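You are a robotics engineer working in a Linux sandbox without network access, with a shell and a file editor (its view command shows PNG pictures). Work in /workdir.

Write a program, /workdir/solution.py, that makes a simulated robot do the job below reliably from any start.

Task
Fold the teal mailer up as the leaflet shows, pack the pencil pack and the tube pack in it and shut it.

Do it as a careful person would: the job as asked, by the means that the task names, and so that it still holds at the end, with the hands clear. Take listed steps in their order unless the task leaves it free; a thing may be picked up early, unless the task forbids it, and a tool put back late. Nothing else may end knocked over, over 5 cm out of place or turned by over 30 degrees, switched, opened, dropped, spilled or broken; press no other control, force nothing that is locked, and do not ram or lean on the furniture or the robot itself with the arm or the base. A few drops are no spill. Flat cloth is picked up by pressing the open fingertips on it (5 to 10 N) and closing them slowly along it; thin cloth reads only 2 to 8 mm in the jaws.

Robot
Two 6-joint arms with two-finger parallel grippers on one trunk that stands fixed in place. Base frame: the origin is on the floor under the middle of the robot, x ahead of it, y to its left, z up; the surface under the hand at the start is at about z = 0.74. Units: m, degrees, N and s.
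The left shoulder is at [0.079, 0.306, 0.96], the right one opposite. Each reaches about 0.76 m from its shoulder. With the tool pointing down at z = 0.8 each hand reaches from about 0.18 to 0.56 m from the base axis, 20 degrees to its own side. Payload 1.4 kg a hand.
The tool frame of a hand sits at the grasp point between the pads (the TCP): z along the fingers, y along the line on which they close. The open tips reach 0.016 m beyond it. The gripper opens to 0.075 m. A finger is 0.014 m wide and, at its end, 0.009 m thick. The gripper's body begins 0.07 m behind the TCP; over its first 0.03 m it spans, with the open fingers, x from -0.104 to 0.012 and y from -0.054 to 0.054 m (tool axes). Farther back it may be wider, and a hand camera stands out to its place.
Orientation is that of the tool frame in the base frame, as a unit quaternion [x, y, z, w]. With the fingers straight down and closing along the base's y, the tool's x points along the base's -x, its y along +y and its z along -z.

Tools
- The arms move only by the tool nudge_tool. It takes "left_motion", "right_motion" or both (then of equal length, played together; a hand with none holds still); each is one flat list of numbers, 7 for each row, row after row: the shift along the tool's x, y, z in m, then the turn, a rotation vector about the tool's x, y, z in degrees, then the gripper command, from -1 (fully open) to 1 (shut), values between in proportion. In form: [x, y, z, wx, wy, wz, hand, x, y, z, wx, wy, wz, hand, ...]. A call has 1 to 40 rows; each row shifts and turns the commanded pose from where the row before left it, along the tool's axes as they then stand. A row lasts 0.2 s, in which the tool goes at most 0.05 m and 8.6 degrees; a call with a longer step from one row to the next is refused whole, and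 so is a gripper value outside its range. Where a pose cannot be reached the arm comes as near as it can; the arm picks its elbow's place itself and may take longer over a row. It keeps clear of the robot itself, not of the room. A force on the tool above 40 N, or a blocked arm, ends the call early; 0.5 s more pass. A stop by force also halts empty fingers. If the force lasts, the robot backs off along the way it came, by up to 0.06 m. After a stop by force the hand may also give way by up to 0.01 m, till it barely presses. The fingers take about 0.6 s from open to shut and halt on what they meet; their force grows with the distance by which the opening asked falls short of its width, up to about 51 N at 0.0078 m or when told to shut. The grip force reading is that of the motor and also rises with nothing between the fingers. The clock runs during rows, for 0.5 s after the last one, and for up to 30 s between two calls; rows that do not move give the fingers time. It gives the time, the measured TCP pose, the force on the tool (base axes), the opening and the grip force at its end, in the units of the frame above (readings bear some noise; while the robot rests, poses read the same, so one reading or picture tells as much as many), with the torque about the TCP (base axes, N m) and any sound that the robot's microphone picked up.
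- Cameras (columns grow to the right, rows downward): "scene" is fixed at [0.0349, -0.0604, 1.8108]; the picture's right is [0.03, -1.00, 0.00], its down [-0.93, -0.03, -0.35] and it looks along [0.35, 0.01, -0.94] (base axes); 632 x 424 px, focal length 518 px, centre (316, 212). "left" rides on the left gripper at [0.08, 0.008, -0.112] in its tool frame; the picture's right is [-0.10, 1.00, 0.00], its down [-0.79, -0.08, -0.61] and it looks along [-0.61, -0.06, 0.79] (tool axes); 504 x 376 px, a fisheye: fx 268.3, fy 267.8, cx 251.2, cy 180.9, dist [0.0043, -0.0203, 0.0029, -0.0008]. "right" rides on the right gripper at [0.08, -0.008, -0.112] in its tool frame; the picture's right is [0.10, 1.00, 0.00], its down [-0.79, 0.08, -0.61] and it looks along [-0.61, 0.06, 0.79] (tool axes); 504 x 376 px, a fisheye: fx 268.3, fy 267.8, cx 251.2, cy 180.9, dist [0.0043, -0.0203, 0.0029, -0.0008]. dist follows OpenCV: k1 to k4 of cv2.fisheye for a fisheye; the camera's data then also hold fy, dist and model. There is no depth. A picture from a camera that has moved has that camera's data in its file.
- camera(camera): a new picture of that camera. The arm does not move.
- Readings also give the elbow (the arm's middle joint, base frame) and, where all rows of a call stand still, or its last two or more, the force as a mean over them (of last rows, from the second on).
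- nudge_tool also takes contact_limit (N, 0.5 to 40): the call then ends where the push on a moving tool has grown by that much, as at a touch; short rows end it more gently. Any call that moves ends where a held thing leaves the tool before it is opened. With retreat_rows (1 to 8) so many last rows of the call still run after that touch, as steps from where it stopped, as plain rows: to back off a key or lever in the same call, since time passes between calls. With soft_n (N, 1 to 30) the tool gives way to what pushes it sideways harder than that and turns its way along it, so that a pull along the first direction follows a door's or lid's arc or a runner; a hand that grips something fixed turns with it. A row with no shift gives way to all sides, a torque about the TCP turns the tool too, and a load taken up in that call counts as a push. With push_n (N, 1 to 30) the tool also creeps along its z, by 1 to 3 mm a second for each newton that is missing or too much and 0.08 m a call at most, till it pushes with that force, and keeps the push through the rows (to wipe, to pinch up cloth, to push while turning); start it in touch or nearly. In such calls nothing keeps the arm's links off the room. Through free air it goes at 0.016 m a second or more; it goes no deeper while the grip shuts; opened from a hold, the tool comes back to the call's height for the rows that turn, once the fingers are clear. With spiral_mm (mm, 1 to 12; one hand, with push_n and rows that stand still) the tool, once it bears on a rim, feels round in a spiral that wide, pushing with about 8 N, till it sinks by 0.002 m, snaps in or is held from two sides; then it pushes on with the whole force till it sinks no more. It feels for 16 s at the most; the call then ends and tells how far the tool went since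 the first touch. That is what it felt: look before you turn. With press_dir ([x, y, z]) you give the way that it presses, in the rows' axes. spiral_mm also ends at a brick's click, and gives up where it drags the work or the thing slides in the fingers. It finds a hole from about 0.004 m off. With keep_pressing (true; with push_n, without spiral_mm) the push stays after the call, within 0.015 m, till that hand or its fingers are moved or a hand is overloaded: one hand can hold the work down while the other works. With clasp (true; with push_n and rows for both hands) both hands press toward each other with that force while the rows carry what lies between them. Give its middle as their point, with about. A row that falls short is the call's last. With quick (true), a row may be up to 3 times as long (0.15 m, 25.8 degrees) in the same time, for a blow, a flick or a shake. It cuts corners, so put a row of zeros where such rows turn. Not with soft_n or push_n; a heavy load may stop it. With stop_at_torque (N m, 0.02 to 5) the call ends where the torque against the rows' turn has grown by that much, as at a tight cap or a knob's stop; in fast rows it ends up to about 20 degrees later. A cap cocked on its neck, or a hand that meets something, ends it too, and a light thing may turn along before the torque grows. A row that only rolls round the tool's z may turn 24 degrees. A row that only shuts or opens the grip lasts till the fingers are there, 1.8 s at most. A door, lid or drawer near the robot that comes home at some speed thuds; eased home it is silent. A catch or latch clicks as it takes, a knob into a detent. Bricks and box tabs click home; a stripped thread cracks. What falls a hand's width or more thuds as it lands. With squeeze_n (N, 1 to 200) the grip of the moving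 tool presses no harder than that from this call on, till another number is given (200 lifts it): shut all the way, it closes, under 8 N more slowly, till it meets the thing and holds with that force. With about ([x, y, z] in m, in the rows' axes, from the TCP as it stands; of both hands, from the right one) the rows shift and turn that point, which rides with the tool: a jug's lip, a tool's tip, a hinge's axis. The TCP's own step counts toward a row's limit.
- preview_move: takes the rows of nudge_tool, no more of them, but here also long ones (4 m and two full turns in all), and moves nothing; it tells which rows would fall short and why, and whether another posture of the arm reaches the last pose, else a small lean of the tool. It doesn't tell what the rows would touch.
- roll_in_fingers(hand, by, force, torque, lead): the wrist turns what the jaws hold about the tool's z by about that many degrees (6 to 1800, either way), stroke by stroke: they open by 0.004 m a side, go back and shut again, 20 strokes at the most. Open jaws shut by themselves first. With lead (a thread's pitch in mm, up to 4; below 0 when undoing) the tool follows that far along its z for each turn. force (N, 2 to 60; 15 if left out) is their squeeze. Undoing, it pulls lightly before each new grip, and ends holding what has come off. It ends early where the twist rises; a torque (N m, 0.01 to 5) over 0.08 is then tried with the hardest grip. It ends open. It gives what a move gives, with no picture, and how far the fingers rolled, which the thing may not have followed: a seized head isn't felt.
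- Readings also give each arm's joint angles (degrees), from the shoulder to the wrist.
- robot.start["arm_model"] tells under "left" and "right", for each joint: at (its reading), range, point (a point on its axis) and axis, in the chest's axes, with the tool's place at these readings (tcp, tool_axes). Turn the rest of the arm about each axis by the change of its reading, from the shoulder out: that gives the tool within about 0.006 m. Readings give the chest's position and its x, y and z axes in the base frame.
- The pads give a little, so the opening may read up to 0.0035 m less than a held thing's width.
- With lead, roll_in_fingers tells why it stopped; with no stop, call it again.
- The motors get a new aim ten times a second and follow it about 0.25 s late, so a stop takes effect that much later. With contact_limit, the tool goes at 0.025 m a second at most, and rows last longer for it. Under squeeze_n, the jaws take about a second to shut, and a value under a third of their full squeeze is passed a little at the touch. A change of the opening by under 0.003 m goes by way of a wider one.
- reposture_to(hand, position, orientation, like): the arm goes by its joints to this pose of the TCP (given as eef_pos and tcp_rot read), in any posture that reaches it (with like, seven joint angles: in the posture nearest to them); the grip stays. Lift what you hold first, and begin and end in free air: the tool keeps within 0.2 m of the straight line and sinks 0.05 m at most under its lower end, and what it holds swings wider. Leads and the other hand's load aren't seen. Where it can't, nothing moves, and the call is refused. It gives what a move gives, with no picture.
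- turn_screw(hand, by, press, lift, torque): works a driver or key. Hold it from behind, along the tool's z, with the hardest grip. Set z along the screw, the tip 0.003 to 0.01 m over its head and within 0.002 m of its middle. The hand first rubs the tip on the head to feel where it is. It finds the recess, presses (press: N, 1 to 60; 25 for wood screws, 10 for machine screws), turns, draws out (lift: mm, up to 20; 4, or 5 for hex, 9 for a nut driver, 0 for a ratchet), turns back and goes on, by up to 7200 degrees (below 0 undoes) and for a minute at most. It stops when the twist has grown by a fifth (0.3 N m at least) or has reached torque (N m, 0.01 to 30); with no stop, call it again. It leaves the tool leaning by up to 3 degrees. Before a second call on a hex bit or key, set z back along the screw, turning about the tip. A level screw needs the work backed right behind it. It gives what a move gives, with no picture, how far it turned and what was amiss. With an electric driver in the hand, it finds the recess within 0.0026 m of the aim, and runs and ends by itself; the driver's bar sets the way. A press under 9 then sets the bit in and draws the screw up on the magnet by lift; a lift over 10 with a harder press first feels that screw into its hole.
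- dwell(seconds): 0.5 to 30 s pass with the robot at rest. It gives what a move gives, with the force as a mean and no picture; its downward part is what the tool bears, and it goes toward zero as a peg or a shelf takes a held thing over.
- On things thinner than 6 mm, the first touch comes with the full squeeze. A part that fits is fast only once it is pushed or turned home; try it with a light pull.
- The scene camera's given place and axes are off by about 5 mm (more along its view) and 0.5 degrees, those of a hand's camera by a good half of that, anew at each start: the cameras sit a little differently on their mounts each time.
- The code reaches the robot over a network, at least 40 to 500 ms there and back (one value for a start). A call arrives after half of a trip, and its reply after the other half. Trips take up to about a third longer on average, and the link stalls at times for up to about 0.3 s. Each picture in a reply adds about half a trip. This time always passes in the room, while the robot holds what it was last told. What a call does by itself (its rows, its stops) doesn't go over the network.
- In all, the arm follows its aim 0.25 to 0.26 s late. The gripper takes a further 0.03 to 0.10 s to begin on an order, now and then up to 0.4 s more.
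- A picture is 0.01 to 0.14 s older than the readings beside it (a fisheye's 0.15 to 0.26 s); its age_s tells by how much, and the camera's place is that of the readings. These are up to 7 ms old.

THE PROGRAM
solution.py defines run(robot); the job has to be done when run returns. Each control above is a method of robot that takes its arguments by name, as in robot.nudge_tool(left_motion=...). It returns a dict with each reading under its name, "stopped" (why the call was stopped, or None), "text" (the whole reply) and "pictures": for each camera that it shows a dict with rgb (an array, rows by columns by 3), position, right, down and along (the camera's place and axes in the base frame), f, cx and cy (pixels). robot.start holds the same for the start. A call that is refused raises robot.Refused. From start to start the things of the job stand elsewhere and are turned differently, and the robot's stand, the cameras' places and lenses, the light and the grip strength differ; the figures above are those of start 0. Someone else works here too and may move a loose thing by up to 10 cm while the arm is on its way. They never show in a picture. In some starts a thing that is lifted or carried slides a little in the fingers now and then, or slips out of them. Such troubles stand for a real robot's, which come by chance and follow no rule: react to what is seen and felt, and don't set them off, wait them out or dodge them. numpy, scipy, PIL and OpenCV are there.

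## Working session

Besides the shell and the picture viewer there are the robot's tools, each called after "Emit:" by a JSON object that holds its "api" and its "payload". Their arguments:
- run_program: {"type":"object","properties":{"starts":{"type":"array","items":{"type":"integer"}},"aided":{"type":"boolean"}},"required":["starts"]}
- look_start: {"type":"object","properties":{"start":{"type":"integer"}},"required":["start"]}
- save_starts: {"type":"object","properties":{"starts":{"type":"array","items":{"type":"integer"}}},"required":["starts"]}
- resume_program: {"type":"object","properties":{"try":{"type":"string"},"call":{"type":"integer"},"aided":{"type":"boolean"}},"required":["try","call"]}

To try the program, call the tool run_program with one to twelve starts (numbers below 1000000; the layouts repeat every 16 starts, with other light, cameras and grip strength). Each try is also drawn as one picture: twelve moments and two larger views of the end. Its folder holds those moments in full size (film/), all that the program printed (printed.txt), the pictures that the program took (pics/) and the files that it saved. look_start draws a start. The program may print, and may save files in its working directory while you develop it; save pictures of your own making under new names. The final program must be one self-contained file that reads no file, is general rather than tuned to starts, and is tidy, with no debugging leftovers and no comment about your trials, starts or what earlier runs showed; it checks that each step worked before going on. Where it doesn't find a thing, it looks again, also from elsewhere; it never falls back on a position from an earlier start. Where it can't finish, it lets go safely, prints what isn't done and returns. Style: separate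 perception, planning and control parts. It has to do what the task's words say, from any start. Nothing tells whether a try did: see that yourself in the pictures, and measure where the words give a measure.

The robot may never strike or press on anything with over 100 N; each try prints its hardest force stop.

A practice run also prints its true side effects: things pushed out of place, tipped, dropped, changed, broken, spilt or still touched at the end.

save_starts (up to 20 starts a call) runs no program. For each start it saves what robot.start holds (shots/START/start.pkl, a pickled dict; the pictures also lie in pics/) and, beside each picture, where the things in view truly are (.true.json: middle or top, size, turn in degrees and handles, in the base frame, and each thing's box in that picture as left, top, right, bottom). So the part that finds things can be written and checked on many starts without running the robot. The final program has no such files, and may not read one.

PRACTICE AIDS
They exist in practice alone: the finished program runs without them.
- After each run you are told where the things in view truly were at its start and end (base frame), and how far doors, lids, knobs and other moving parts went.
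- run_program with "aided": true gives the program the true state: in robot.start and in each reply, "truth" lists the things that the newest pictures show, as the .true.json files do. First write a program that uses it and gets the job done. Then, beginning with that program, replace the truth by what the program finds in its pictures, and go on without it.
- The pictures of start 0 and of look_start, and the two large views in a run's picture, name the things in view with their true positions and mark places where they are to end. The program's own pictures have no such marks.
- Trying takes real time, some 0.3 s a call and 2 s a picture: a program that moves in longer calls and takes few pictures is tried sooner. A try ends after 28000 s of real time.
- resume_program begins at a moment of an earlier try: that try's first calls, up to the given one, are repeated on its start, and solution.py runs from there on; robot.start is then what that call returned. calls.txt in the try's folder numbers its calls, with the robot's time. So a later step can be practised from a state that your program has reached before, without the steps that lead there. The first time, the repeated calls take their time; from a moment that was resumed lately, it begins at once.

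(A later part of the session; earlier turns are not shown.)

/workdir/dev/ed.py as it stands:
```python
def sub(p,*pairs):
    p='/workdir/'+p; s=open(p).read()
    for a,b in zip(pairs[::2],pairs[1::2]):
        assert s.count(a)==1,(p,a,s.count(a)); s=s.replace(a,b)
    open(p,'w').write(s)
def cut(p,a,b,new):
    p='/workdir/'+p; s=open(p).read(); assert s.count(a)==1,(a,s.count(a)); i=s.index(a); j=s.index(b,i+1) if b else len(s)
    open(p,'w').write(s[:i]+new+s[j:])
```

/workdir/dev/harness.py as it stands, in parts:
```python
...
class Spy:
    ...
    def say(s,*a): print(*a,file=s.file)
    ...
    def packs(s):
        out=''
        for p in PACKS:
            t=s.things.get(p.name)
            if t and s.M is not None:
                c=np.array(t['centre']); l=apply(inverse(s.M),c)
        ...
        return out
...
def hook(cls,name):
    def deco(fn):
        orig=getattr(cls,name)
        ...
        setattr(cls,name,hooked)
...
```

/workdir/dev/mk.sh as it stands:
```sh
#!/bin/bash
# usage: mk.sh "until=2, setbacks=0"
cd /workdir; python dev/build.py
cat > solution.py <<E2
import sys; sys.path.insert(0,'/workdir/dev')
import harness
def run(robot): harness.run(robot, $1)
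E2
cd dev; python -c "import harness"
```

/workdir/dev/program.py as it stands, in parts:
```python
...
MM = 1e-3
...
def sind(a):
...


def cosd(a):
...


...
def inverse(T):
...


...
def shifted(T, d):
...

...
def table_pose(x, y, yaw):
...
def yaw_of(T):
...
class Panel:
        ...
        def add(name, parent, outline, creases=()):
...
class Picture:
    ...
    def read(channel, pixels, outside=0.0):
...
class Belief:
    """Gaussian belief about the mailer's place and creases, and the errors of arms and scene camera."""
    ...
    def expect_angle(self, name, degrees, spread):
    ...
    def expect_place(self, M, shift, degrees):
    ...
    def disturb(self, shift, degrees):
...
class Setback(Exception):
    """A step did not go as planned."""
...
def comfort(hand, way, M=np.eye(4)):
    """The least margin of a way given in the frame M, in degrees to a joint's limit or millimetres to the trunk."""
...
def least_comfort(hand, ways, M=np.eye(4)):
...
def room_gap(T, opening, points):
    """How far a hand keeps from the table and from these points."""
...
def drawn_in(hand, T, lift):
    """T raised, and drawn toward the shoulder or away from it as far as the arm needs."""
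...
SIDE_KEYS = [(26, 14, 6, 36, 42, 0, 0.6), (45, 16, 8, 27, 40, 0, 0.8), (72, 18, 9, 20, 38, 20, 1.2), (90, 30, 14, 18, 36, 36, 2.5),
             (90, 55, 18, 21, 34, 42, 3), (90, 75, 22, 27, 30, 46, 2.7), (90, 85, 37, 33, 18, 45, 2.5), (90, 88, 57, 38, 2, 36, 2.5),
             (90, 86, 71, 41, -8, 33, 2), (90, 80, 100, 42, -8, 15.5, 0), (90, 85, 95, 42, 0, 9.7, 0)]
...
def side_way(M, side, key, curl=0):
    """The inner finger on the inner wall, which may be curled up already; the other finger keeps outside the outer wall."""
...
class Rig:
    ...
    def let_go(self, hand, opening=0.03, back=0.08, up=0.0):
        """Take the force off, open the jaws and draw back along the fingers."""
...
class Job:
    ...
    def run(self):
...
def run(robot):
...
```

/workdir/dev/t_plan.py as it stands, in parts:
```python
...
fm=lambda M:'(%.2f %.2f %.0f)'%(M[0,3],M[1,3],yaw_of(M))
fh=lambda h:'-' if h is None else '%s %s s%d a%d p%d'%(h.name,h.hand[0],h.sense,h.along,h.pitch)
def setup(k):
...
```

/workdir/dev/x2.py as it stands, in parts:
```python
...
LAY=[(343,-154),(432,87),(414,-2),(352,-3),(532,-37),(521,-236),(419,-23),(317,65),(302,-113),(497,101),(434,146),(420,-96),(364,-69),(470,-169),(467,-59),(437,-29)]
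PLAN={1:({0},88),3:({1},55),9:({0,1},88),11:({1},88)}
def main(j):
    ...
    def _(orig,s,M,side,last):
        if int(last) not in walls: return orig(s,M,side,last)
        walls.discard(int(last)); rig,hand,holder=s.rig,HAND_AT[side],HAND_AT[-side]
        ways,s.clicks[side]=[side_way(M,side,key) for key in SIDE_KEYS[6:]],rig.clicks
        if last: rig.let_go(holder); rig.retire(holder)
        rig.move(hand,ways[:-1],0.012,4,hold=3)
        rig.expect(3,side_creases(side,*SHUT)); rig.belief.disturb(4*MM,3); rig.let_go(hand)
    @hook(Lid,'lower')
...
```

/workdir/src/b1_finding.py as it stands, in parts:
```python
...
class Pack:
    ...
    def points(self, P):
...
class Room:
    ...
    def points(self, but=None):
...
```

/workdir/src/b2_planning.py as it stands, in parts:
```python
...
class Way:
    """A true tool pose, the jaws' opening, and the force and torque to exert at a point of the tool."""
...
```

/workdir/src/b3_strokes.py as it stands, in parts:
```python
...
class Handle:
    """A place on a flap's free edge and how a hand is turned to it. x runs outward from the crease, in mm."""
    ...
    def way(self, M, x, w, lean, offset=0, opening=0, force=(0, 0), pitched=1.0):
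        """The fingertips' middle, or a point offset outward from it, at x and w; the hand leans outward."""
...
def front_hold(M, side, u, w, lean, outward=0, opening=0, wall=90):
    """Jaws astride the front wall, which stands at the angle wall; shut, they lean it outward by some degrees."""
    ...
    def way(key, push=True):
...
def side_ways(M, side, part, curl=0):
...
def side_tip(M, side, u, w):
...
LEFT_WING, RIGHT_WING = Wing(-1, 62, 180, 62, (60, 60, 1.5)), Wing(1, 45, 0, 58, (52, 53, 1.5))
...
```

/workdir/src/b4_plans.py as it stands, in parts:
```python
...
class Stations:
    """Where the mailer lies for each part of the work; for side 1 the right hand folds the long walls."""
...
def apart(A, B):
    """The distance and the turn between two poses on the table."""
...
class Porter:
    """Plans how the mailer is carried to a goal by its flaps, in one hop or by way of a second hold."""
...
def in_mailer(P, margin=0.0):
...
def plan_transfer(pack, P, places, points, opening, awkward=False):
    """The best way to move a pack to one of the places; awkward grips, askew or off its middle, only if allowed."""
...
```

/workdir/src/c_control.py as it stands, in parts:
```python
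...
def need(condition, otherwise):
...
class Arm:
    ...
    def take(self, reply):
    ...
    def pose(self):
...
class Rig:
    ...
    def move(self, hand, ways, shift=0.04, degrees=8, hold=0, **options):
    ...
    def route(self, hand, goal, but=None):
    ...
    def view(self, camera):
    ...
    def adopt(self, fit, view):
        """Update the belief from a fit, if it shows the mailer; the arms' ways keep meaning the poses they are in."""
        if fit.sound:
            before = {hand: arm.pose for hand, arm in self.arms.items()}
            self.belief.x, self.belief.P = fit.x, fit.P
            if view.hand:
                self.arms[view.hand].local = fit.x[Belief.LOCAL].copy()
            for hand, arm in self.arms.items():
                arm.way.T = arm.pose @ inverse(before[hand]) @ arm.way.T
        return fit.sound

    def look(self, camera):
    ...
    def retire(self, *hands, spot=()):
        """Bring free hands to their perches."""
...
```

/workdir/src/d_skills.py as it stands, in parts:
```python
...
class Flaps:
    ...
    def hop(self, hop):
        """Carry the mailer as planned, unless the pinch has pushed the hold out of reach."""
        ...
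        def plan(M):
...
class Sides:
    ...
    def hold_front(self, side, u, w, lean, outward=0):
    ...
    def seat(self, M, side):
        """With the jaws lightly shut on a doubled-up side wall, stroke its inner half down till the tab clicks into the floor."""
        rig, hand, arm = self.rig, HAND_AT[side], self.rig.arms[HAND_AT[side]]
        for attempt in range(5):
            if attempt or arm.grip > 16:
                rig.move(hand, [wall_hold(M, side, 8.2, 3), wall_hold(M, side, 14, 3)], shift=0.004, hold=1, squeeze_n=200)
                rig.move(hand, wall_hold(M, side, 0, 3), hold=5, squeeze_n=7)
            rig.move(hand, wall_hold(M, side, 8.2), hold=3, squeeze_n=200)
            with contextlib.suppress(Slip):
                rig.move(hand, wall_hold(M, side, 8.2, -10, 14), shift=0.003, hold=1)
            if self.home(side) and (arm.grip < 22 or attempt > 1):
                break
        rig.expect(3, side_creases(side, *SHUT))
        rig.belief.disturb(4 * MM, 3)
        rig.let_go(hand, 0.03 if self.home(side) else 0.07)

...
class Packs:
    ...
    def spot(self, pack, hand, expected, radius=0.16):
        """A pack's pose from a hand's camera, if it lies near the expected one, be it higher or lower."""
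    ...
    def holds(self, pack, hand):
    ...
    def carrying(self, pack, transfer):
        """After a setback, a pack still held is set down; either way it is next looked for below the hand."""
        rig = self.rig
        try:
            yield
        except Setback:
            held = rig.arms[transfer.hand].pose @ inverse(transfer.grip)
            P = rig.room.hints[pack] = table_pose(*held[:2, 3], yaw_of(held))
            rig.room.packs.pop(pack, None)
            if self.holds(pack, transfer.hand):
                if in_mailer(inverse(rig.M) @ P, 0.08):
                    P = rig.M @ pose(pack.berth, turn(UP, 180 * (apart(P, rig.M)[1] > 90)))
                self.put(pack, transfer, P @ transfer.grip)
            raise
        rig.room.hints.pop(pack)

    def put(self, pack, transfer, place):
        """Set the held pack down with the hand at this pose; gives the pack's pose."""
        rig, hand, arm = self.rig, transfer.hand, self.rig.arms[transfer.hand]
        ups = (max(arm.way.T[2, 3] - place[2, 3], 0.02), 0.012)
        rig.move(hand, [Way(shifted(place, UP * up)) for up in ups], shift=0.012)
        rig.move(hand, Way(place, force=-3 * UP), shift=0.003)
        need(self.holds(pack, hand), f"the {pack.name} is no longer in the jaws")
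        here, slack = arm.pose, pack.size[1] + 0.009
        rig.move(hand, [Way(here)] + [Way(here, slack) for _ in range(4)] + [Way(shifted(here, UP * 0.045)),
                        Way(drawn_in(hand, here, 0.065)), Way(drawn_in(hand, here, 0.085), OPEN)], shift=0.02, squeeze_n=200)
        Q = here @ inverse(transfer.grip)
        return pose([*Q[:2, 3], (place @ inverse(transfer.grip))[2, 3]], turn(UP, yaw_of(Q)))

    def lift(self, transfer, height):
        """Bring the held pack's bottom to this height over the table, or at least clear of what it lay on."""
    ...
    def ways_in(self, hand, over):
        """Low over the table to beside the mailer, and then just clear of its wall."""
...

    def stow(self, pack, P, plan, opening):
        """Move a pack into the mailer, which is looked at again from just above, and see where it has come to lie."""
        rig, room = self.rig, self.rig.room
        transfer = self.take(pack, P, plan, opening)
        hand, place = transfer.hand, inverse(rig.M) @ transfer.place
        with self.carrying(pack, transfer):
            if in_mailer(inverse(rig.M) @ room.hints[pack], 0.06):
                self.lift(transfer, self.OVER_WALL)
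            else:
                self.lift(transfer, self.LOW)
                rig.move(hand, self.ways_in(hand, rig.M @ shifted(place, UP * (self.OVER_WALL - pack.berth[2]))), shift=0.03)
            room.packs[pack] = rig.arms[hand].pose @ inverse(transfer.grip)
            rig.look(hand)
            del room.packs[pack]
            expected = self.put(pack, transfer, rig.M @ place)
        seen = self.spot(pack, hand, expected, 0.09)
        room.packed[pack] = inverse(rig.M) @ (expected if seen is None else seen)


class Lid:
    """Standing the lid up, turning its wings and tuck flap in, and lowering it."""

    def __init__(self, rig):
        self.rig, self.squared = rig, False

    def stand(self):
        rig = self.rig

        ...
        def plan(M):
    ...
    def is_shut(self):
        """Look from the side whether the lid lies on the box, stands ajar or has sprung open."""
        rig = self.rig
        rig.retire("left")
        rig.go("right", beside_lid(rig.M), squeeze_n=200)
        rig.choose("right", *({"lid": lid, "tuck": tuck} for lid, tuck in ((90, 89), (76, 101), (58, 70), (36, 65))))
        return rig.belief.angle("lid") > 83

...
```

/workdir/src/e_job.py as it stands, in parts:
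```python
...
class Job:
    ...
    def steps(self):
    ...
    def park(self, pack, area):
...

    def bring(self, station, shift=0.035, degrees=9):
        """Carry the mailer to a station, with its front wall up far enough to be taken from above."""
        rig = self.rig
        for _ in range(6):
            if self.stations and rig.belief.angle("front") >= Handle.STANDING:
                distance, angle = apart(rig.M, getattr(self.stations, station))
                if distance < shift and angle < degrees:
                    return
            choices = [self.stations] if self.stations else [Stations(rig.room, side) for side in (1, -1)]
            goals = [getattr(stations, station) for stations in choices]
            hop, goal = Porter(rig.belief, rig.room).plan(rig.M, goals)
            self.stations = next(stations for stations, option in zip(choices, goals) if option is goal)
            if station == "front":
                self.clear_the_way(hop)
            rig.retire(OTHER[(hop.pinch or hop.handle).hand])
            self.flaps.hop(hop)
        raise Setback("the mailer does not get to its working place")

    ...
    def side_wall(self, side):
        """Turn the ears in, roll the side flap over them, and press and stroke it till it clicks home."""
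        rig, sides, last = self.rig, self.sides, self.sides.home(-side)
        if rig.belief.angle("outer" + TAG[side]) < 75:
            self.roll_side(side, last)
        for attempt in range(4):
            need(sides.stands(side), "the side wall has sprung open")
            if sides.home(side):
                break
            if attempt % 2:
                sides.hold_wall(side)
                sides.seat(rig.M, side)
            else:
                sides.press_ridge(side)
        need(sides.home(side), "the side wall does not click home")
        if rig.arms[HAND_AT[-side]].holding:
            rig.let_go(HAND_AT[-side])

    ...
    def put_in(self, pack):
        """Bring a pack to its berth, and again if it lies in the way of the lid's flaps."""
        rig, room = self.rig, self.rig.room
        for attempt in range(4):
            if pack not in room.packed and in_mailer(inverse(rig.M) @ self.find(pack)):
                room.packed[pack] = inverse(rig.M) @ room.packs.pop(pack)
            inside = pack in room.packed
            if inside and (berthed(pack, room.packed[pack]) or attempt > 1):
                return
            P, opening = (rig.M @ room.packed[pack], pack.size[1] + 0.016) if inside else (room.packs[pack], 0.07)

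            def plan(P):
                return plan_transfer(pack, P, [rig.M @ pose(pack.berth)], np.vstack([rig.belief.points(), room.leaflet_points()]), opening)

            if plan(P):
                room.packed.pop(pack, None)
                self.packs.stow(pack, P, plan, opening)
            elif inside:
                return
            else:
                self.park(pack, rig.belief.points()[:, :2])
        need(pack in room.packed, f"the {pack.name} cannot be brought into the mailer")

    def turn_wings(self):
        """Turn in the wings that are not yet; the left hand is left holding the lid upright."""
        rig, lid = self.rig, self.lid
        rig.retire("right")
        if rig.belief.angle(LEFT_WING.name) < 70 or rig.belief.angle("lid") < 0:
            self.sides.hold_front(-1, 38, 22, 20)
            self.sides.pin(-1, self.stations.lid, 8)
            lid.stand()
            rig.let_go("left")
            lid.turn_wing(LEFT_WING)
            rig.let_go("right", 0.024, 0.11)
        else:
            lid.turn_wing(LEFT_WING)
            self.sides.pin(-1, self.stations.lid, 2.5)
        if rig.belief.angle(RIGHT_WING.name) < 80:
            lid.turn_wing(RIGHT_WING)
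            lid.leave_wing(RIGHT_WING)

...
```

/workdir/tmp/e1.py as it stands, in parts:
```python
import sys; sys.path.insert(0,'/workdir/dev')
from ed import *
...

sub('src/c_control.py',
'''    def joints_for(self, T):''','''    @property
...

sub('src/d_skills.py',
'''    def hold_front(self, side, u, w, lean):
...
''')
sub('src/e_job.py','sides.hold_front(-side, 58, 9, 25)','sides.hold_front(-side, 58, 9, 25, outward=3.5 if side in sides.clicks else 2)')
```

View /workdir/tmp/a.png

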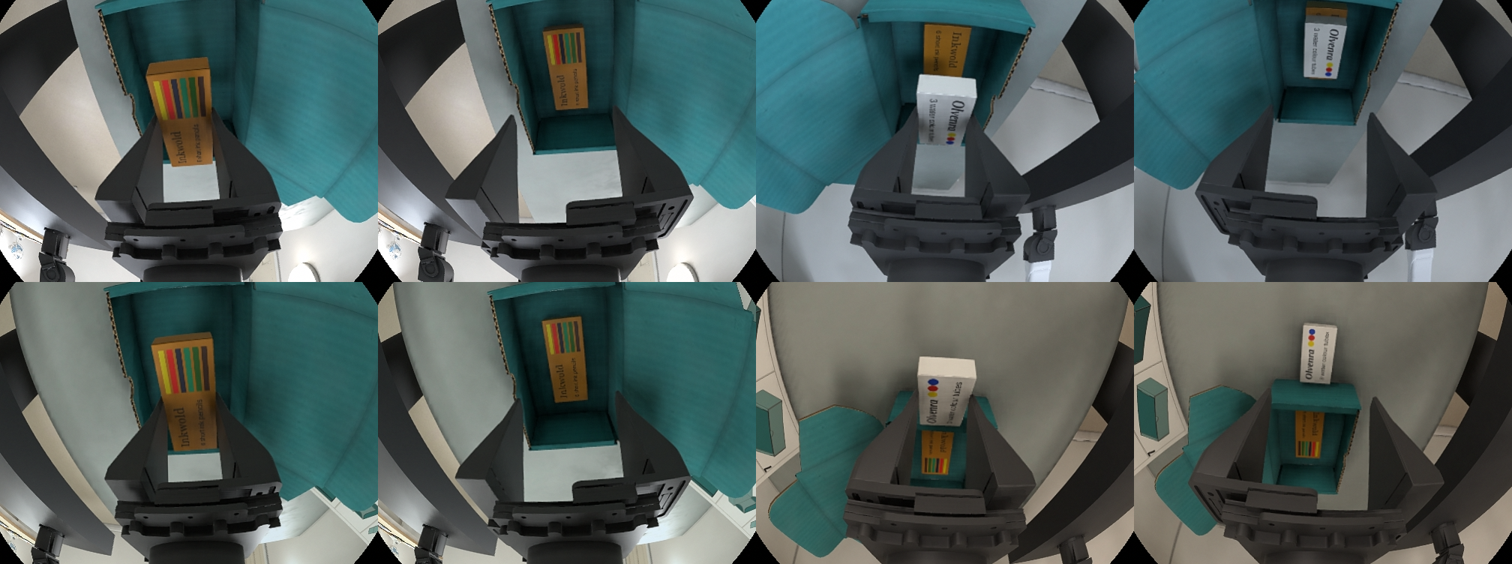

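```bash
cd /workdir; cat > tmp/e2.py <<'E'
import sys; sys.path.insert(0,'/workdir/dev')
from ed import *
sub('src/c_control.py',
'''        """Update the belief from a fit, if it shows the mailer; the arms' ways keep meaning the poses they are in."""
        if fit.sound:
            before = {hand: arm.pose for hand, arm in self.arms.items()}
            self.belief.x, self.belief.P = fit.x, fit.P
            if view.hand:
                self.arms[view.hand].local = fit.x[Belief.LOCAL].copy()
            for hand, arm in self.arms.items():
                arm.way.T = arm.pose @ inverse(before[hand]) @ arm.way.T
        return fit.sound
''','''        """Update the belief from a fit and give it, if it shows the mailer; the arms' ways keep meaning the poses they are in."""
        if not fit.sound:
            return None
        before = {hand: arm.pose for hand, arm in self.arms.items()}
        self.belief.x, self.belief.P = fit.x, fit.P
        if view.hand:
            self.arms[view.hand].local = fit.x[Belief.LOCAL].copy()
        for hand, arm in self.arms.items():
            arm.way.T = arm.pose @ inverse(before[hand]) @ arm.way.T
        return fit
''')
cut('src/d_skills.py','''        """After a setback, a pack still held is set down;''','''    def put(self''',
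'''        """After a setback, a pack still held is set down, off the mailer; either way it is next looked for where the hand left it."""
        rig, hand, hints = self.rig, transfer.hand, self.rig.room.hints
        origin = hints[pack] @ transfer.pick
        try:
            yield
        except Setback:
            held = rig.arms[hand].pose @ inverse(transfer.grip)
            hints[pack] = table_pose(*held[:2, 3], yaw_of(held))
            rig.room.packs.pop(pack, None)
            if self.holds(pack, hand):
                place = hints[pack] @ transfer.grip
                if in_mailer(inverse(rig.M) @ hints[pack], 0.08):
                    place = origin
                    rig.move(hand, rig.route(hand, Way(drawn_in(hand, place, self.OVER_WALL))), shift=0.03)
                hints[pack] = self.put(pack, transfer, place)
            raise
        hints.pop(pack)

''')
cut('src/d_skills.py','''    def stow(self''','''class Lid''',
'''    def see_mailer(self, pack, hand, P):
        """Look at the mailer past a pack that is at P; with other cameras too, if the hand's own leaves doubt."""
        rig = self.rig
        rig.room.packs[pack] = P
        fit = rig.look(hand)
        need(fit and fit.good or rig.look(OTHER[hand]) or fit or rig.look("scene"), "the mailer is not to be seen")

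    def stow(self, pack, P, plan, opening):
        """Move a pack into the mailer, which is looked at from just above and followed, and see where both lie afterward."""
        rig = self.rig
        transfer = self.take(pack, P, plan, opening)
        hand, arm, place = transfer.hand, rig.arms[transfer.hand], inverse(rig.M) @ transfer.place
        over = shifted(place, UP * (self.OVER_WALL - pack.berth[2]))
        with self.carrying(pack, transfer):
            if in_mailer(inverse(rig.M) @ rig.room.hints[pack], 0.06):
                self.lift(transfer, self.OVER_WALL)
            else:
                self.lift(transfer, self.LOW)
                rig.move(hand, self.ways_in(hand, rig.M @ over), shift=0.03)
            for _ in range(3):
                self.see_mailer(pack, hand, arm.pose @ inverse(transfer.grip))
                if steps(arm.way.T, rig.M @ over, 0.025, 12) == 1:
                    break
                need(least_comfort(hand, [Way(over), Way(place)], rig.M) > 0, "the mailer has gone out of this grip's reach")
                rig.move(hand, rig.route(hand, Way(rig.M @ over), pack), shift=0.03)
            else:
                raise Setback("the mailer does not keep still")
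            expected = self.put(pack, transfer, rig.M @ place)
        seen = self.spot(pack, hand, expected, 0.09)
        self.see_mailer(pack, hand, expected if seen is None else seen)


''')
sub('src/d_skills.py','((90, 89), (76, 101), (58, 70), (36, 65))','((90, 89), (76, 101), (58, 70), (36, 65), (12, 52))')
sub('src/e_job.py',
'''        for attempt in range(4):
            if pack not in room.packed and in_mailer''','''        for attempt in range(5):
            if pack not in room.packed and in_mailer''',
'''            else:
                self.park(pack, rig.belief.points()[:, :2])
''','''            elif not self.lies_at("sides", 0.05, 12):
                self.bring("sides")
            else:
                self.park(pack, rig.belief.points()[:, :2])
''',
'''    def bring(self, station, shift=0.035, degrees=9):''','''    def lies_at(self, station, shift, degrees):
        distance, angle = apart(self.rig.M, getattr(self.stations, station))
        return distance < shift and angle < degrees

    def bring(self, station, shift=0.035, degrees=9):''',
'''            if self.stations and rig.belief.angle("front") >= Handle.STANDING:
                distance, angle = apart(rig.M, getattr(self.stations, station))
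                if distance < shift and angle < degrees:
                    return
''','''            if self.stations and rig.belief.angle("front") >= Handle.STANDING and self.lies_at(station, shift, degrees):
                return
''',
'''        rig.retire("right")
        if rig.belief.angle(LEFT_WING.name) < 70 or rig.belief.angle("lid") < 0:
            self.sides.hold_front(-1, 38, 22, 20)
''','''        if least_comfort("left", [front_hold(rig.M, -1, 38, w, 20) for w in (22, 85)]) < 3:
            self.bring("lid")
        rig.retire("right")
        if rig.belief.angle(LEFT_WING.name) < 70 or rig.belief.angle("lid") < 0:
            self.sides.hold_front(-1, 38, 22, 20)
''')
E
python tmp/e2.py; cat > dev/t_reach.py <<'E'
import sys,time; sys.path.insert(0,'/workdir/dev'); sys.path.insert(0,'/workdir/src')
from t_plan import *
import b4_plans
for x in (.355,.375,.39):
  for side in (1,-1):
    M=table_pose(x,0,-90); h=HAND_AT[side]
    print(x,h,'tips',[round(comfort(h,side_tip(M,side,*p))) for p in ((240,60),(228,15),(199,16),(194,27))],'lift',[round(comfort(h,w)) for w in side_ways(M,side,'lift')],'table',round(room_gap(side_tip(M,side,228,15).T,0,np.zeros((1,3)))*1e3),'hold',[round(comfort(h,front_hold(M,side,58,w,25,o))) for w,o in ((85,2),(9,2),(9,3.5))])
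room,b=setup(1)
for k,v in dict(front=90,back=88,lid=-42,tuck=10).items(): b.expect_angle(k,v,1)
for t in '+-':
    for k,v in (('front ear',90),('back ear',90),('outer',90),('top',86),('inner',94)): b.expect_angle(k+t,v,1)
room.edge=.2; room.foot=.72; S=Stations(room,1)
for a in range(0,360,45):
    M=table_pose(.375+.12*cosd(a),.12*sind(a),-90); b.expect_place(M,.001,1)
    c=least_comfort('left',[front_hold(M,-1,38,w,20) for w in (22,85)])
    try: hop,goal=Porter(b,room).plan(M,[S.lid]); r=(fh(hop.handle),fm(hop.path[-1]),round(hop.margin))
    except Setback as e: r=e
    tr=[plan_transfer(p,table_pose(.42,.3*s,0),[M@pose(p.berth)],b.points(),.07) for p,s in zip(PACKS,(1,-1))]
    print(a,fm(M),round(c),r,[t and (t.hand,round(t.margin)) for t in tr])
E
python dev/t_reach.py
```

```text
0.355 right tips [41, 41, 41, 41] lift [40, 40, 40] table 8 hold [51, 45, 44]
0.355 left tips [41, 41, 41, 41] lift [40, 40, 40] table 8 hold [51, 45, 44]
0.375 right tips [41, 41, 42, 42] lift [40, 42, 45] table 8 hold [55, 49, 48]
0.375 left tips [41, 41, 42, 42] lift [40, 42, 45] table 8 hold [55, 49, 48]
0.39 right tips [41, 41, 42, 42] lift [40, 42, 48] table 8 hold [58, 53, 51]
0.39 left tips [41, 41, 42, 42] lift [40, 42, 48] table 8 hold [58, 53, 51]
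0 (0.49 0.00 -90) 39 ('front l s1 a-30 p-20', '(0.40 0.03 -100)', 36) [('left', 25), ('right', 25)]
45 (0.46 0.08 -90) 46 ('front l s1 a-30 p0', '(0.40 0.03 -100)', 28) [('left', 25), ('right', 25)]
90 (0.38 0.12 -90) 43 ('front l s1 a-30 p0', '(0.40 0.03 -100)', 40) [('left', 10), ('right', 25)]
135 (0.29 0.08 -90) 6 ('front l s1 a-30 p20', '(0.40 0.03 -100)', 3) [('left', 25), ('right', 25)]
180 (0.26 0.00 -90) -25 no hand can carry the mailer from where it lies [('left', 25), ('right', 25)]
225 (0.29 -0.08 -90) 6 ('front r s-1 a-30 p-20', '(0.40 0.03 -100)', 3) [('left', 25), ('right', 25)]
270 (0.38 -0.12 -90) 47 ('front r s-1 a-30 p0', '(0.40 0.03 -100)', 36) [('left', 25), ('right', 25)]
315 (0.46 -0.08 -90) 39 ('front r s-1 a-30 p0', '(0.40 0.03 -100)', 34) [('left', 25), ('right', 25)]
```

```bash
cd /workdir; python - <<'E'
import sys; sys.path.insert(0,'dev')
from ed import *
sub('dev/x2.py','PLAN={1:({0},88),3:({1},55),9:({0,1},88),11:({1},88)}','PLAN={3:({1},55),9:({0,1},88)}\nMOVE={12:("pencil pack",(.07,-.07)),13:("tube pack",(0,.05))}',
'ways,s.clicks[side]=[side_way(M,side,key) for key in SIDE_KEYS[6:]],rig.clicks','ways,s.clicks[side]=side_ways(M,side,"down")+side_ways(M,side,"squeeze"),rig.clicks',
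'rig.belief.disturb(4*MM,3); rig.let_go(hand)','rig.belief.disturb(4*MM,3); rig.let_go(hand,.07)',
'    j.run()','''    move=dict([MOVE[lay]] if lay in MOVE else [])
    @hook(Packs,'lift')
    def _(orig,s,transfer,height):
        f=sys._getframe(2)
        if f.f_code.co_name=='stow' and f.f_locals['pack'].name in move:
            s.rig.belief.x[:2]+=move.pop(f.f_locals['pack'].name); spy.say('INJECT move')
        return orig(s,transfer,height)
    j.run()''')
E
dev/mk.sh "setbacks=8,main=__import__('x2').main"; cat solution.py; python - <<'E'
import ast,sys,builtins
src=open('/workdir/dev/program.py').read(); tree=ast.parse(src)
defined=set(dir(builtins))
for n in ast.walk(tree):
    if isinstance(n,(ast.FunctionDef,ast.ClassDef)): defined.add(n.name)
    if isinstance(n,ast.Name) and isinstance(n.ctx,ast.Store): defined.add(n.id)
    if isinstance(n,ast.arg): defined.add(n.arg)
    if isinstance(n,(ast.Import,ast.ImportFrom)): defined|={(a.asname or a.name) for a in n.names}
    if isinstance(n,ast.ExceptHandler) and n.name: defined.add(n.name)
print({n.id for n in ast.walk(tree) if isinstance(n,ast.Name) and n.id not in defined})
E
```

```text
2609 lines
import sys; sys.path.insert(0,'/workdir/dev')
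import harness
def run(robot): harness.run(robot, setbacks=8,main=__import__('x2').main)
set()
```

Emit:
{"api": "run_program", "payload": {"starts": [52,62,63,49,51,57,66,71,76,77,64,72], "aided": true}}

```text
start 52: the program ran to its end; ended at 1634 s after 337 calls; force stops 2, the hardest at 58 N; side effects: mailer on the floor; picture: runs/085_start52/film.png
truly, at the start (base frame, m): teal mailer middle [0.532, -0.037, 0.741], turned 60.0 degrees; pencil pack middle [0.551, 0.3, 0.748], turned 153.0 degrees; teal mailer inside top [0.528, -0.036, 0.743], turned 60.0 degrees; tube pack middle [0.566, -0.289, 0.748], turned 9.0 degrees; teal mailer left inner wall middle [0.441, -0.195, 0.741], turned to -0.0 degrees (shut 90.0, open 0.0); teal mailer left wall top middle [0.457, -0.167, 0.741], turned to -0.0 degrees (shut 90.0, open 0.0); teal mailer right lid wing middle [0.442, 0.127, 0.741], turned to 0.0 degrees (shut 90.0, open 0.0); teal mailer tuck flap middle [0.328, 0.079, 0.741], turned to -0.0 degrees (shut 90.0, open 0.0); teal mailer left outer wall middle [0.473, -0.139, 0.741], turned to -0.0 degrees (shut 90.0, open 0.0)
truly, at the end (base frame, m): pencil pack middle [0.551, 0.3, 0.748], turned 153.0 degrees; tube pack middle [0.566, -0.289, 0.748], turned 9.0 degrees
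truly, parts that move: teal mailer left inner wall turns from 90 (shut) to 0 (open) degrees: -0 at the start, -51.1 to 18.6 on the way, 9.1 at the end; teal mailer left wall top turns from 90 (shut) to 0 (open) degrees: -0 at the start, -13.6 to 14.3 on the way, 2.3 at the end; teal mailer right lid wing turns from 90 (shut) to 0 (open) degrees: 0 at the start, 0 to 63.1 on the way, 22.6 at the end; teal mailer tuck flap turns from 90 (shut) to 0 (open) degrees: -0 at the start, -0.6 to 68.7 on the way, 11.2 at the end; teal mailer left outer wall turns from 90 (shut) to 0 (open) degrees: -0 at the start, -0 to 91.7 on the way, 3.7 at the end; teal mailer left back ear turns from 90 (shut) to 0 (open) degrees: 0 at the start, -78.8 to 170.5 on the way, 89.2 at the end; teal mailer left lid wing turns from 90 (shut) to 0 (open) degrees: 0 at the start, 0 to 0.6 on the way, 0.4 at the end; teal mailer lid turns from 90 (shut) to 0 (open) degrees: -0 at the start, -83.2 to 5.5 on the way, -44.7 at the end
call 24 bend:2<release [476 -78 61] lid=3 tuck=55 pen[551 300 748 153 0] tub[566 -289 748 9 0]
Setback while trying to stand the front wall: the left hand fell short: row 1 (row 1: the arm would meet the robot's body; short by 0.009 m and 0.0 degrees)
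call 210 roll_wall:16<roll_side [364 35 -90]tilt9 back=84 be+=89 be-=89 front=89 fe+=89 fe-=88 in+=88 in-=19 lid=-48* out+=90 out-=8 top+=92 top-=5 tuck=11* wing+=22* pen[551 300 748 153 0] tub[566 -289 748 9 0]
Setback while trying to fold the second side wall: the side flap catches on the finger
Setback while trying to fold the second side wall: the mailer is not to be seen
Setback while trying to fold the second side wall: the mailer is not to be seen
Setback while trying to fold the second side wall: the mailer is not to be seen
Setback while trying to fold the second side wall: the mailer is not to be seen
Setback while trying to fold the second side wall: the mailer is not to be seen
Setback while trying to fold the second side wall: the mailer is not to be seen
Setback while trying to fold the second side wall: the mailer is not to be seen
Not done: fold the second side wall; put the pencil pack in; put the tube pack in; shut the lid
END 0@0 1@4 2@105 3@129 4@181 n 337 t1634 wall2784 [311 164 -140]tilt58 back=84* be+=89* be-=89* front=91* fe+=89* fe-=89* in+=89* in-=9* lid=-45* out+=90* out-=4* top+=91* top-=2* tuck=11* wing+=23* pen[551 300 748 153 0] tub[566 -289 748 9 0]

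start 62: the program ran to its end; ended at 925 s after 370 calls; force stops 0; side effects: none; picture: runs/085_start62/film.png
truly, at the start (base frame, m): teal mailer middle [0.467, -0.059, 0.741], turned 139.0 degrees; pencil pack middle [0.339, 0.202, 0.748], turned -173.0 degrees; teal mailer inside top [0.464, -0.062, 0.743], turned 139.0 degrees; tube pack middle [0.526, -0.355, 0.748], turned 163.0 degrees; teal mailer tuck flap middle [0.314, -0.238, 0.741], turned to -0.0 degrees (shut 90.0, open 0.0); teal mailer left lid wing middle [0.437, -0.244, 0.741], turned to 0.0 degrees (shut 90.0, open 0.0); teal mailer lid middle [0.363, -0.18, 0.741], turned to -0.0 degrees (shut 90.0, open 0.0); teal mailer right inner wall middle [0.329, 0.059, 0.741], turned to -0.0 degrees (shut 90.0, open 0.0); teal mailer right front ear middle [0.436, 0.071, 0.741], turned to -0.0 degrees (shut 90.0, open 0.0)
truly, at the end (base frame, m): teal mailer middle [0.4, 0.05, 0.741], turned -79.0 degrees; pencil pack middle [0.396, 0.046, 0.751], turned 99.0 degrees; teal mailer inside top [0.404, 0.05, 0.743], turned -79.0 degrees; tube pack middle [0.396, 0.038, 0.768], turned -81.0 degrees; teal mailer left wall top middle [0.384, 0.133, 0.799], turned to 94.9 degrees (shut 90.0, open 0.0); teal mailer left outer wall middle [0.383, 0.137, 0.771], turned to 89.5 degrees (shut 90.0, open 0.0); teal mailer left inner wall middle [0.385, 0.13, 0.771], turned to 84.4 degrees (shut 90.0, open 0.0); teal mailer left lid wing middle [0.387, 0.121, 0.777], turned to 103.3 degrees (shut 90.0, open 0.0); teal mailer lid middle [0.4, 0.05, 0.798], turned to 90.6 degrees (shut 90.0, open 0.0); teal mailer right wall top middle [0.417, -0.034, 0.8], turned to 80.8 degrees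 (shut 90.0, open 0.0); teal mailer tuck flap middle [0.352, 0.04, 0.771], turned to 89.0 degrees (shut 90.0, open 0.0); teal mailer front wall middle [0.349, 0.04, 0.77], turned to 89.1 degrees (shut 90.0, open 0.0); teal mailer right outer wall middle [0.417, -0.037, 0.771], turned to 89.6 degrees (shut 90.0, open 0.0); teal mailer right inner wall middle [0.416, -0.03, 0.772], turned to 98.4 degrees (shut 90.0, open 0.0); teal mailer back wall middle [0.45, 0.06, 0.771], turned to 91.3 degrees (shut 90.0, open 0.0)
truly, parts that move: teal mailer tuck flap turns from 90 (shut) to 0 (open) degrees: -0 at the start, -0.3 to 124.7 on the way, 89 at the end; teal mailer left lid wing turns from 90 (shut) to 0 (open) degrees: 0 at the start, 0 to 172 on the way, 103.3 at the end; teal mailer lid turns from 90 (shut) to 0 (open) degrees: -0 at the start, -74.9 to 90.6 on the way, 90.6 at the end; teal mailer right inner wall turns from 90 (shut) to 0 (open) degrees: -0 at the start, -0 to 111.8 on the way, 98.4 at the end; teal mailer right front ear turns from 90 (shut) to 0 (open) degrees: -0 at the start, -12.9 to 168.1 on the way, 89.4 at the end; teal mailer right lid wing turns from 90 (shut) to 0 (open) degrees: 0 at the start, -0.2 to 172 on the way, 95.3 at the end; teal mailer back wall turns from 90 (shut) to 0 (open) degrees: -0 at the start, -0.1 to 163 on the way, 91.3 at the end; teal mailer left back ear turns from 90 (shut) to 0 (open) degrees: 0 at the start, -77.8 to 172 on the way, 89.4 at the end
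call 42 route:3<route [459 -63 140] tuck=28* pen[415 361 748 -180 0] tub[526 -355 748 163 0]
Setback while trying to stand the front wall: the right hand cannot reach [0.451 0.04  0.813]
END 0@0 1@8 2@145 3@169 4@225 5@287 6@301 7@315 n 370 t925 wall1470 [400 50 -79] back=91* be+=90* be-=89* front=89 fe+=89 fe-=89 in+=98 in-=84 lid=91 out+=90 out-=90 top+=81 top-=95 tuck=89 wing+=95* wing-=103 pen[3 -5 11 -2 0]in tub[11 -6 28 -2 0]in

start 63: the program ran to its end; ended at 1021 s after 372 calls; force stops 6, the hardest at 40 N; side effects: none; picture: runs/085_start63/film.png
truly, at the start (base frame, m): teal mailer middle [0.437, -0.029, 0.741], turned 108.0 degrees; pencil pack middle [0.243, 0.261, 0.748], turned 123.0 degrees; teal mailer inside top [0.433, -0.03, 0.743], turned 108.0 degrees; tube pack middle [0.362, -0.258, 0.748], turned 140.0 degrees; teal mailer right back ear middle [0.328, 0.049, 0.741], turned to 0.0 degrees (shut 90.0, open 0.0); teal mailer right inner wall middle [0.381, 0.144, 0.741], turned to -0.0 degrees (shut 90.0, open 0.0); teal mailer right wall top middle [0.39, 0.114, 0.741], turned to -0.0 degrees (shut 90.0, open 0.0); teal mailer right outer wall middle [0.4, 0.083, 0.741], turned to -0.0 degrees (shut 90.0, open 0.0); teal mailer right lid wing middle [0.255, 0.015, 0.741], turned to 0.0 degrees (shut 90.0, open 0.0); teal mailer left lid wing middle [0.315, -0.171, 0.741], turned to 0.0 degrees (shut 90.0, open 0.0); teal mailer lid middle [0.285, -0.078, 0.741], turned to -0.0 degrees (shut 90.0, open 0.0); teal mailer right front ear middle [0.479, 0.098, 0.741], turned to -0.0 degrees (shut 90.0, open 0.0); teal mailer left back ear middle [0.395, -0.155, 0.741], turned to 0.0 degrees (shut 90.0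, open 0.0); teal mailer tuck flap middle [0.214, -0.101, 0.741], turned to -0.0 degrees (shut 90.0, open 0.0); teal mailer back wall middle [0.36, -0.054, 0.741], turned to -0.0 degrees (shut 90.0, open 0.0); teal mailer left outer wall middle [0.473, -0.14, 0.741], turned to -0.0 degrees (shut 90.0, open 0.0)
truly, at the end (base frame, m): teal mailer middle [0.401, 0.052, 0.741], turned -83.0 degrees; pencil pack middle [0.401, 0.053, 0.751], turned 99.0 degrees; teal mailer inside top [0.405, 0.052, 0.743], turned -83.0 degrees; tube pack middle [0.401, 0.045, 0.768], turned -83.0 degrees; teal mailer left wall top middle [0.391, 0.136, 0.8], turned to 87.8 degrees (shut 90.0, open 0.0); teal mailer left outer wall middle [0.39, 0.139, 0.771], turned to 89.5 degrees (shut 90.0, open 0.0); teal mailer left inner wall middle [0.391, 0.132, 0.772], turned to 91.5 degrees (shut 90.0, open 0.0); teal mailer left lid wing middle [0.393, 0.123, 0.778], turned to 103.3 degrees (shut 90.0, open 0.0); teal mailer lid middle [0.401, 0.052, 0.799], turned to 89.6 degrees (shut 90.0, open 0.0); teal mailer tuck flap middle [0.352, 0.046, 0.772], turned to 90.0 degrees (shut 90.0, open 0.0); teal mailer front wall middle [0.349, 0.045, 0.77], turned to 89.1 degrees (shut 90.0, open 0.0); teal mailer right wall top middle [0.411, -0.033, 0.8], turned to 83.8 degrees (shut 90.0, open 0.0); teal mailer right outer wall middle [0.412, -0.036, 0.771], turned to 89.5 degrees (shut 90.0, open 0.0); teal mailer back wall middle [0.452, 0.058, 0.771], turned to 91.3 degrees (shut 90.0, open 0.0); teal mailer right inner wall middle [0.411, -0.029, 0.772], turned to 95.4 degrees (shut 90.0, open 0.0)
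truly, parts that move: teal mailer right back ear turns from 90 (shut) to 0 (open) degrees: 0 at the start, -78.2 to 171.5 on the way, 89.5 at the end; teal mailer right inner wall turns from 90 (shut) to 0 (open) degrees: -0 at the start, -0.1 to 98.5 on the way, 95.4 at the end; teal mailer right wall top turns from 90 (shut) to 0 (open) degrees: -0 at the start, -0.2 to 98.8 on the way, 83.8 at the end; teal mailer right outer wall turns from 90 (shut) to 0 (open) degrees: -0 at the start, -0 to 90.4 on the way, 89.5 at the end; teal mailer right lid wing turns from 90 (shut) to 0 (open) degrees: 0 at the start, 0 to 172 on the way, 98 at the end; teal mailer left lid wing turns from 90 (shut) to 0 (open) degrees: 0 at the start, 0 to 172 on the way, 103.3 at the end; teal mailer lid turns from 90 (shut) to 0 (open) degrees: -0 at the start, -76.4 to 89.6 on the way, 89.6 at the end; teal mailer right front ear turns from 90 (shut) to 0 (open) degrees: -0 at the start, -10.3 to 168 on the way, 89.4 at the end
call 157 crease_back:12<back_wall [391 -34 -180] front=61 fe+=-4 fe-=-4 tuck=27* wing-=30* pen[243 261 748 123 0] tub[500 -412 748 -134 0]
Setback while trying to stand the back wall: stopped in row 4 (left hand): the force on the tool passed its limit at 40 N (the readings are from after the stop); the commanded pose is now the measured one
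END 0@0 1@4 2@140 3@188 4@240 5@289 6@303 7@317 n 372 t1021 wall1473 [401 52 -83] back=91* be+=90* be-=90 front=89 fe+=89 fe-=89 in+=95* in-=92 lid=90 out+=90 out-=90 top+=84 top-=88 tuck=90 wing+=98* wing-=103 pen[-1 0 11 2 0]in tub[7 -1 28 -0 0]in

start 49: the program ran to its end; ended at 795 s after 293 calls; force stops 1, the hardest at 40 N; side effects: none; picture: runs/085_start49/film.png
truly, at the start (base frame, m): teal mailer middle [0.432, 0.087, 0.741], turned -90.0 degrees; pencil pack middle [0.622, 0.324, 0.748], turned 5.0 degrees; teal mailer inside top [0.436, 0.087, 0.743], turned -90.0 degrees; tube pack middle [0.609, -0.161, 0.748], turned 160.0 degrees; teal mailer left inner wall middle [0.431, 0.268, 0.741], turned to -0.0 degrees (shut 90.0, open 0.0); teal mailer right inner wall middle [0.433, -0.094, 0.741], turned to -0.0 degrees (shut 90.0, open 0.0); teal mailer left wall top middle [0.431, 0.237, 0.741], turned to -0.0 degrees (shut 90.0, open 0.0); teal mailer left front ear middle [0.352, 0.194, 0.741], turned to -0.0 degrees (shut 90.0, open 0.0); teal mailer right wall top middle [0.432, -0.063, 0.741], turned to -0.0 degrees (shut 90.0, open 0.0); teal mailer left outer wall middle [0.431, 0.204, 0.741], turned to -0.0 degrees (shut 90.0, open 0.0)
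truly, at the end (base frame, m): teal mailer middle [0.394, 0.046, 0.741], turned -79.0 degrees; pencil pack middle [0.39, 0.05, 0.751], turned -79.0 degrees; teal mailer inside top [0.398, 0.047, 0.743], turned -79.0 degrees; tube pack middle [0.395, 0.036, 0.768], turned -79.0 degrees; teal mailer left wall top middle [0.377, 0.13, 0.799], turned to 91.2 degrees (shut 90.0, open 0.0); teal mailer left outer wall middle [0.376, 0.133, 0.771], turned to 89.5 degrees (shut 90.0, open 0.0); teal mailer left lid wing middle [0.38, 0.117, 0.777], turned to 103.3 degrees (shut 90.0, open 0.0); teal mailer right wall top middle [0.41, -0.037, 0.8], turned to 88.4 degrees (shut 90.0, open 0.0); teal mailer lid middle [0.394, 0.046, 0.797], turned to 91.3 degrees (shut 90.0, open 0.0); teal mailer right outer wall middle [0.411, -0.041, 0.771], turned to 89.5 degrees (shut 90.0, open 0.0); teal mailer front wall middle [0.343, 0.036, 0.77], turned to 89.1 degrees (shut 90.0, open 0.0); teal mailer tuck flap middle [0.346, 0.037, 0.769], turned to 88.2 degrees (shut 90.0, open 0.0); teal mailer right inner wall middle [0.41, -0.034, 0.772], turned to 90.9 degrees (shut 90.0, open 0.0); teal mailer back wall middle [0.443, 0.056, 0.771], turned to 91.3 degrees (shut 90.0, open 0.0)
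truly, parts that move: teal mailer left inner wall turns from 90 (shut) to 0 (open) degrees: -0 at the start, -0.1 to 110 on the way, 88.1 at the end; teal mailer right inner wall turns from 90 (shut) to 0 (open) degrees: -0 at the start, -0 to 109.5 on the way, 90.9 at the end; teal mailer left wall top turns from 90 (shut) to 0 (open) degrees: -0 at the start, -0 to 99.2 on the way, 91.2 at the end; teal mailer left front ear turns from 90 (shut) to 0 (open) degrees: -0 at the start, -9.4 to 172 on the way, 89.4 at the end; teal mailer right wall top turns from 90 (shut) to 0 (open) degrees: -0 at the start, -0.1 to 99.2 on the way, 88.4 at the end; teal mailer left outer wall turns from 90 (shut) to 0 (open) degrees: -0 at the start, -0 to 90.4 on the way, 89.5 at the end; teal mailer front wall turns from 90 (shut) to 0 (open) degrees: 0 at the start, 0 to 142.2 on the way, 89.1 at the end; teal mailer left back ear turns from 90 (shut) to 0 (open) degrees: 0 at the start, -75 to 171.1 on the way, 89.5 at the end
END 0@0 1@7 2@71 3@119 4@171 5@210 6@224 7@238 n 293 t795 wall1254 [394 46 -79] back=91* be+=90* be-=90 front=89 fe+=89 fe-=89 in+=91* in-=88 lid=91 out+=90 out-=90 top+=88 top-=91 tuck=88 wing+=97* wing-=103 pen[-5 -3 11 -0 0]in tub[10 -1 28 -0 0]in

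start 51: the program ran to its end; ended at 1105 s after 432 calls; force stops 2, the hardest at 40 N; side effects: none; picture: runs/085_start51/film.png
truly, at the start (base frame, m): teal mailer middle [0.352, -0.003, 0.741], turned -92.0 degrees; pencil pack middle [0.392, 0.351, 0.748], turned 69.0 degrees; teal mailer inside top [0.356, -0.003, 0.743], turned -92.0 degrees; tube pack middle [0.495, -0.21, 0.748], turned 126.0 degrees; teal mailer left front ear middle [0.276, 0.107, 0.741], turned to -0.0 degrees (shut 90.0, open 0.0); teal mailer left wall top middle [0.356, 0.147, 0.741], turned to -0.0 degrees (shut 90.0, open 0.0); teal mailer left outer wall middle [0.356, 0.114, 0.741], turned to -0.0 degrees (shut 90.0, open 0.0); teal mailer left inner wall middle [0.357, 0.178, 0.741], turned to -0.0 degrees (shut 90.0, open 0.0); teal mailer left back ear middle [0.434, 0.102, 0.741], turned to 0.0 degrees (shut 90.0, open 0.0); teal mailer front wall middle [0.272, -0.001, 0.741], turned to 0.0 degrees (shut 90.0, open 0.0); teal mailer back wall middle [0.433, -0.005, 0.741], turned to -0.0 degrees (shut 90.0, open 0.0); teal mailer left lid wing middle [0.515, 0.09, 0.741], turned to 0.0 degrees (shut 90.0, open 0.0); teal mailer right front ear middle [0.27, -0.108, 0.741], turned to -0.0 degrees (shut 90.0, open 0.0); teal mailer lid middle [0.511, -0.008, 0.741], turned to -0.0 degrees (shut 90.0, open 0.0); teal mailer right outer wall middle [0.349, -0.121, 0.741], turned to -0.0 degrees (shut 90.0, open 0.0); teal mailer right back ear middle [0.428, -0.113, 0.741], turned to 0.0 degrees (shut 90.0, open 0.0)
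truly, at the end (base frame, m): teal mailer middle [0.409, 0.014, 0.741], turned -92.0 degrees; pencil pack middle [0.409, 0.014, 0.751], turned -90.0 degrees; teal mailer inside top [0.413, 0.014, 0.743], turned -92.0 degrees; tube pack middle [0.409, 0.005, 0.768], turned -90.0 degrees; teal mailer left wall top middle [0.412, 0.099, 0.8], turned to 87.0 degrees (shut 90.0, open 0.0); teal mailer left outer wall middle [0.412, 0.102, 0.771], turned to 89.5 degrees (shut 90.0, open 0.0); teal mailer left inner wall middle [0.411, 0.095, 0.772], turned to 92.3 degrees (shut 90.0, open 0.0); teal mailer left lid wing middle [0.412, 0.086, 0.777], turned to 103.3 degrees (shut 90.0, open 0.0); teal mailer right wall top middle [0.406, -0.071, 0.8], turned to 79.8 degrees (shut 90.0, open 0.0); teal mailer right inner wall middle [0.406, -0.068, 0.773], turned to 99.3 degrees (shut 90.0, open 0.0); teal mailer lid middle [0.409, 0.014, 0.797], turned to 91.4 degrees (shut 90.0, open 0.0); teal mailer front wall middle [0.357, 0.016, 0.77], turned to 89.1 degrees (shut 90.0, open 0.0); teal mailer tuck flap middle [0.36, 0.016, 0.769], turned to 88.2 degrees (shut 90.0, open 0.0)
truly, parts that move: teal mailer left front ear turns from 90 (shut) to 0 (open) degrees: -0 at the start, -7.2 to 168.6 on the way, 89.4 at the end; teal mailer left wall top turns from 90 (shut) to 0 (open) degrees: -0 at the start, -0.1 to 98.1 on the way, 87 at the end; teal mailer left outer wall turns from 90 (shut) to 0 (open) degrees: -0 at the start, -0 to 90.5 on the way, 89.5 at the end; teal mailer left inner wall turns from 90 (shut) to 0 (open) degrees: -0 at the start, -0 to 109 on the way, 92.3 at the end; teal mailer left back ear turns from 90 (shut) to 0 (open) degrees: 0 at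 the start, -78.5 to 172 on the way, 89.5 at the end; teal mailer front wall turns from 90 (shut) to 0 (open) degrees: 0 at the start, -0.7 to 142.1 on the way, 89.1 at the end; teal mailer back wall turns from 90 (shut) to 0 (open) degrees: -0 at the start, -0.1 to 163.2 on the way, 91.3 at the end; teal mailer left lid wing turns from 90 (shut) to 0 (open) degrees: 0 at the start, 0 to 172 on the way, 103.3 at the end
call 243 let_go:6<roll_wall [385 10 -89] back=87 be+=90 be-=89* front=88 fe+=90 fe-=89 in+=101 in-=92 lid=-40 out+=90 out-=90* top+=71 top-=87 tuck=12* pen[392 351 748 69 0] tub[492 -407 748 -135 0]
Setback while trying to fold the second side wall: stopped in row 1 (right hand): the held thing left the tool; the commanded pose is now the measured one
call 252 side_wall:6 [384 10 -90] back=87 be+=87 be-=89* front=88 fe+=87 fe-=89* in+=54 in-=92 lid=-41 out+=52 out-=90* top+=56 top-=87 tuck=12 pen[392 351 748 69 0] tub[492 -407 748 -135 0]
Setback while trying to fold the second side wall: the side wall has sprung open
call 299 take:27<stow [384 1 -90] back=87 be+=89* be-=89 front=88 fe+=89 fe-=89 in+=99* in-=92 lid=-42 out+=90* out-=90 top+=80 top-=87 tuck=12* pen[338 296 748 65 0] tub[492 -407 748 -135 0]
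Setback while trying to put the pencil pack in: the pencil pack is not in the jaws
call 330 stow:11<put_in [384 1 -90] back=87 be+=89 be-=89* front=88 fe+=89 fe-=89* in+=99 in-=92 lid=-42 out+=90 out-=90* top+=80 top-=87 tuck=12 pen[-1 -1 11 -0 0]in tub[450 -321 748 -111 0]
Setback while trying to put the tube pack in: stopped in row 9 (right hand): the held thing left the tool; the commanded pose is now the measured one
call 392 shut:7 [387 85 -81] back=91 be+=90 be-=90* front=91 fe+=90 fe-=89* in+=99 in-=92* lid=9 out+=90 out-=90* top+=80 top-=87 tuck=48 wing+=96 wing-=104 pen[-0 -0 11 -0 0]in tub[8 1 28 -0 0]in
Setback while trying to shut the lid: the lid has sprung open
END 0@0 1@4 2@100 3@158 4@210 5@293 6@322 7@353 n 432 t1105 wall1689 [409 14 -92] back=91* be+=90 be-=90 front=89* fe+=89 fe-=89 in+=99 in-=92 lid=91* out+=90 out-=90 top+=80 top-=87 tuck=88* wing+=96 wing-=103 pen[0 0 11 2 0]in tub[9 0 28 2 0]in

start 57: the program ran to its end; ended at 1027 s after 379 calls; force stops 1, the hardest at 40 N; side effects: none; picture: runs/085_start57/film.png
truly, at the start (base frame, m): teal mailer middle [0.497, 0.101, 0.741], turned -133.0 degrees; pencil pack middle [0.546, 0.373, 0.748], turned 124.0 degrees; teal mailer inside top [0.5, 0.098, 0.743], turned -133.0 degrees; tube pack middle [0.508, -0.16, 0.748], turned -11.0 degrees
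truly, at the end (base frame, m): teal mailer middle [0.407, 0.026, 0.741], turned -93.0 degrees; pencil pack middle [0.407, 0.029, 0.751], turned 86.0 degrees; tube pack middle [0.411, 0.02, 0.768], turned 87.0 degrees; teal mailer left wall top middle [0.411, 0.111, 0.799], turned to 92.6 degrees (shut 90.0, open 0.0); teal mailer left outer wall middle [0.411, 0.114, 0.771], turned to 89.5 degrees (shut 90.0, open 0.0); teal mailer left inner wall middle [0.411, 0.107, 0.771], turned to 86.7 degrees (shut 90.0, open 0.0); teal mailer left lid wing middle [0.411, 0.098, 0.777], turned to 103.3 degrees (shut 90.0, open 0.0); teal mailer right wall top middle [0.403, -0.059, 0.799], turned to 91.1 degrees (shut 90.0, open 0.0); teal mailer right outer wall middle [0.403, -0.062, 0.771], turned to 89.5 degrees (shut 90.0, open 0.0); teal mailer right inner wall middle [0.403, -0.055, 0.771], turned to 88.2 degrees (shut 90.0, open 0.0); teal mailer lid middle [0.407, 0.026, 0.797], turned to 91.4 degrees (shut 90.0, open 0.0); teal mailer front wall middle [0.355, 0.028, 0.77], turned to 89.2 degrees (shut 90.0, open 0.0); teal mailer tuck flap middle [0.358, 0.028, 0.769], turned to 88.2 degrees (shut 90.0, open 0.0)
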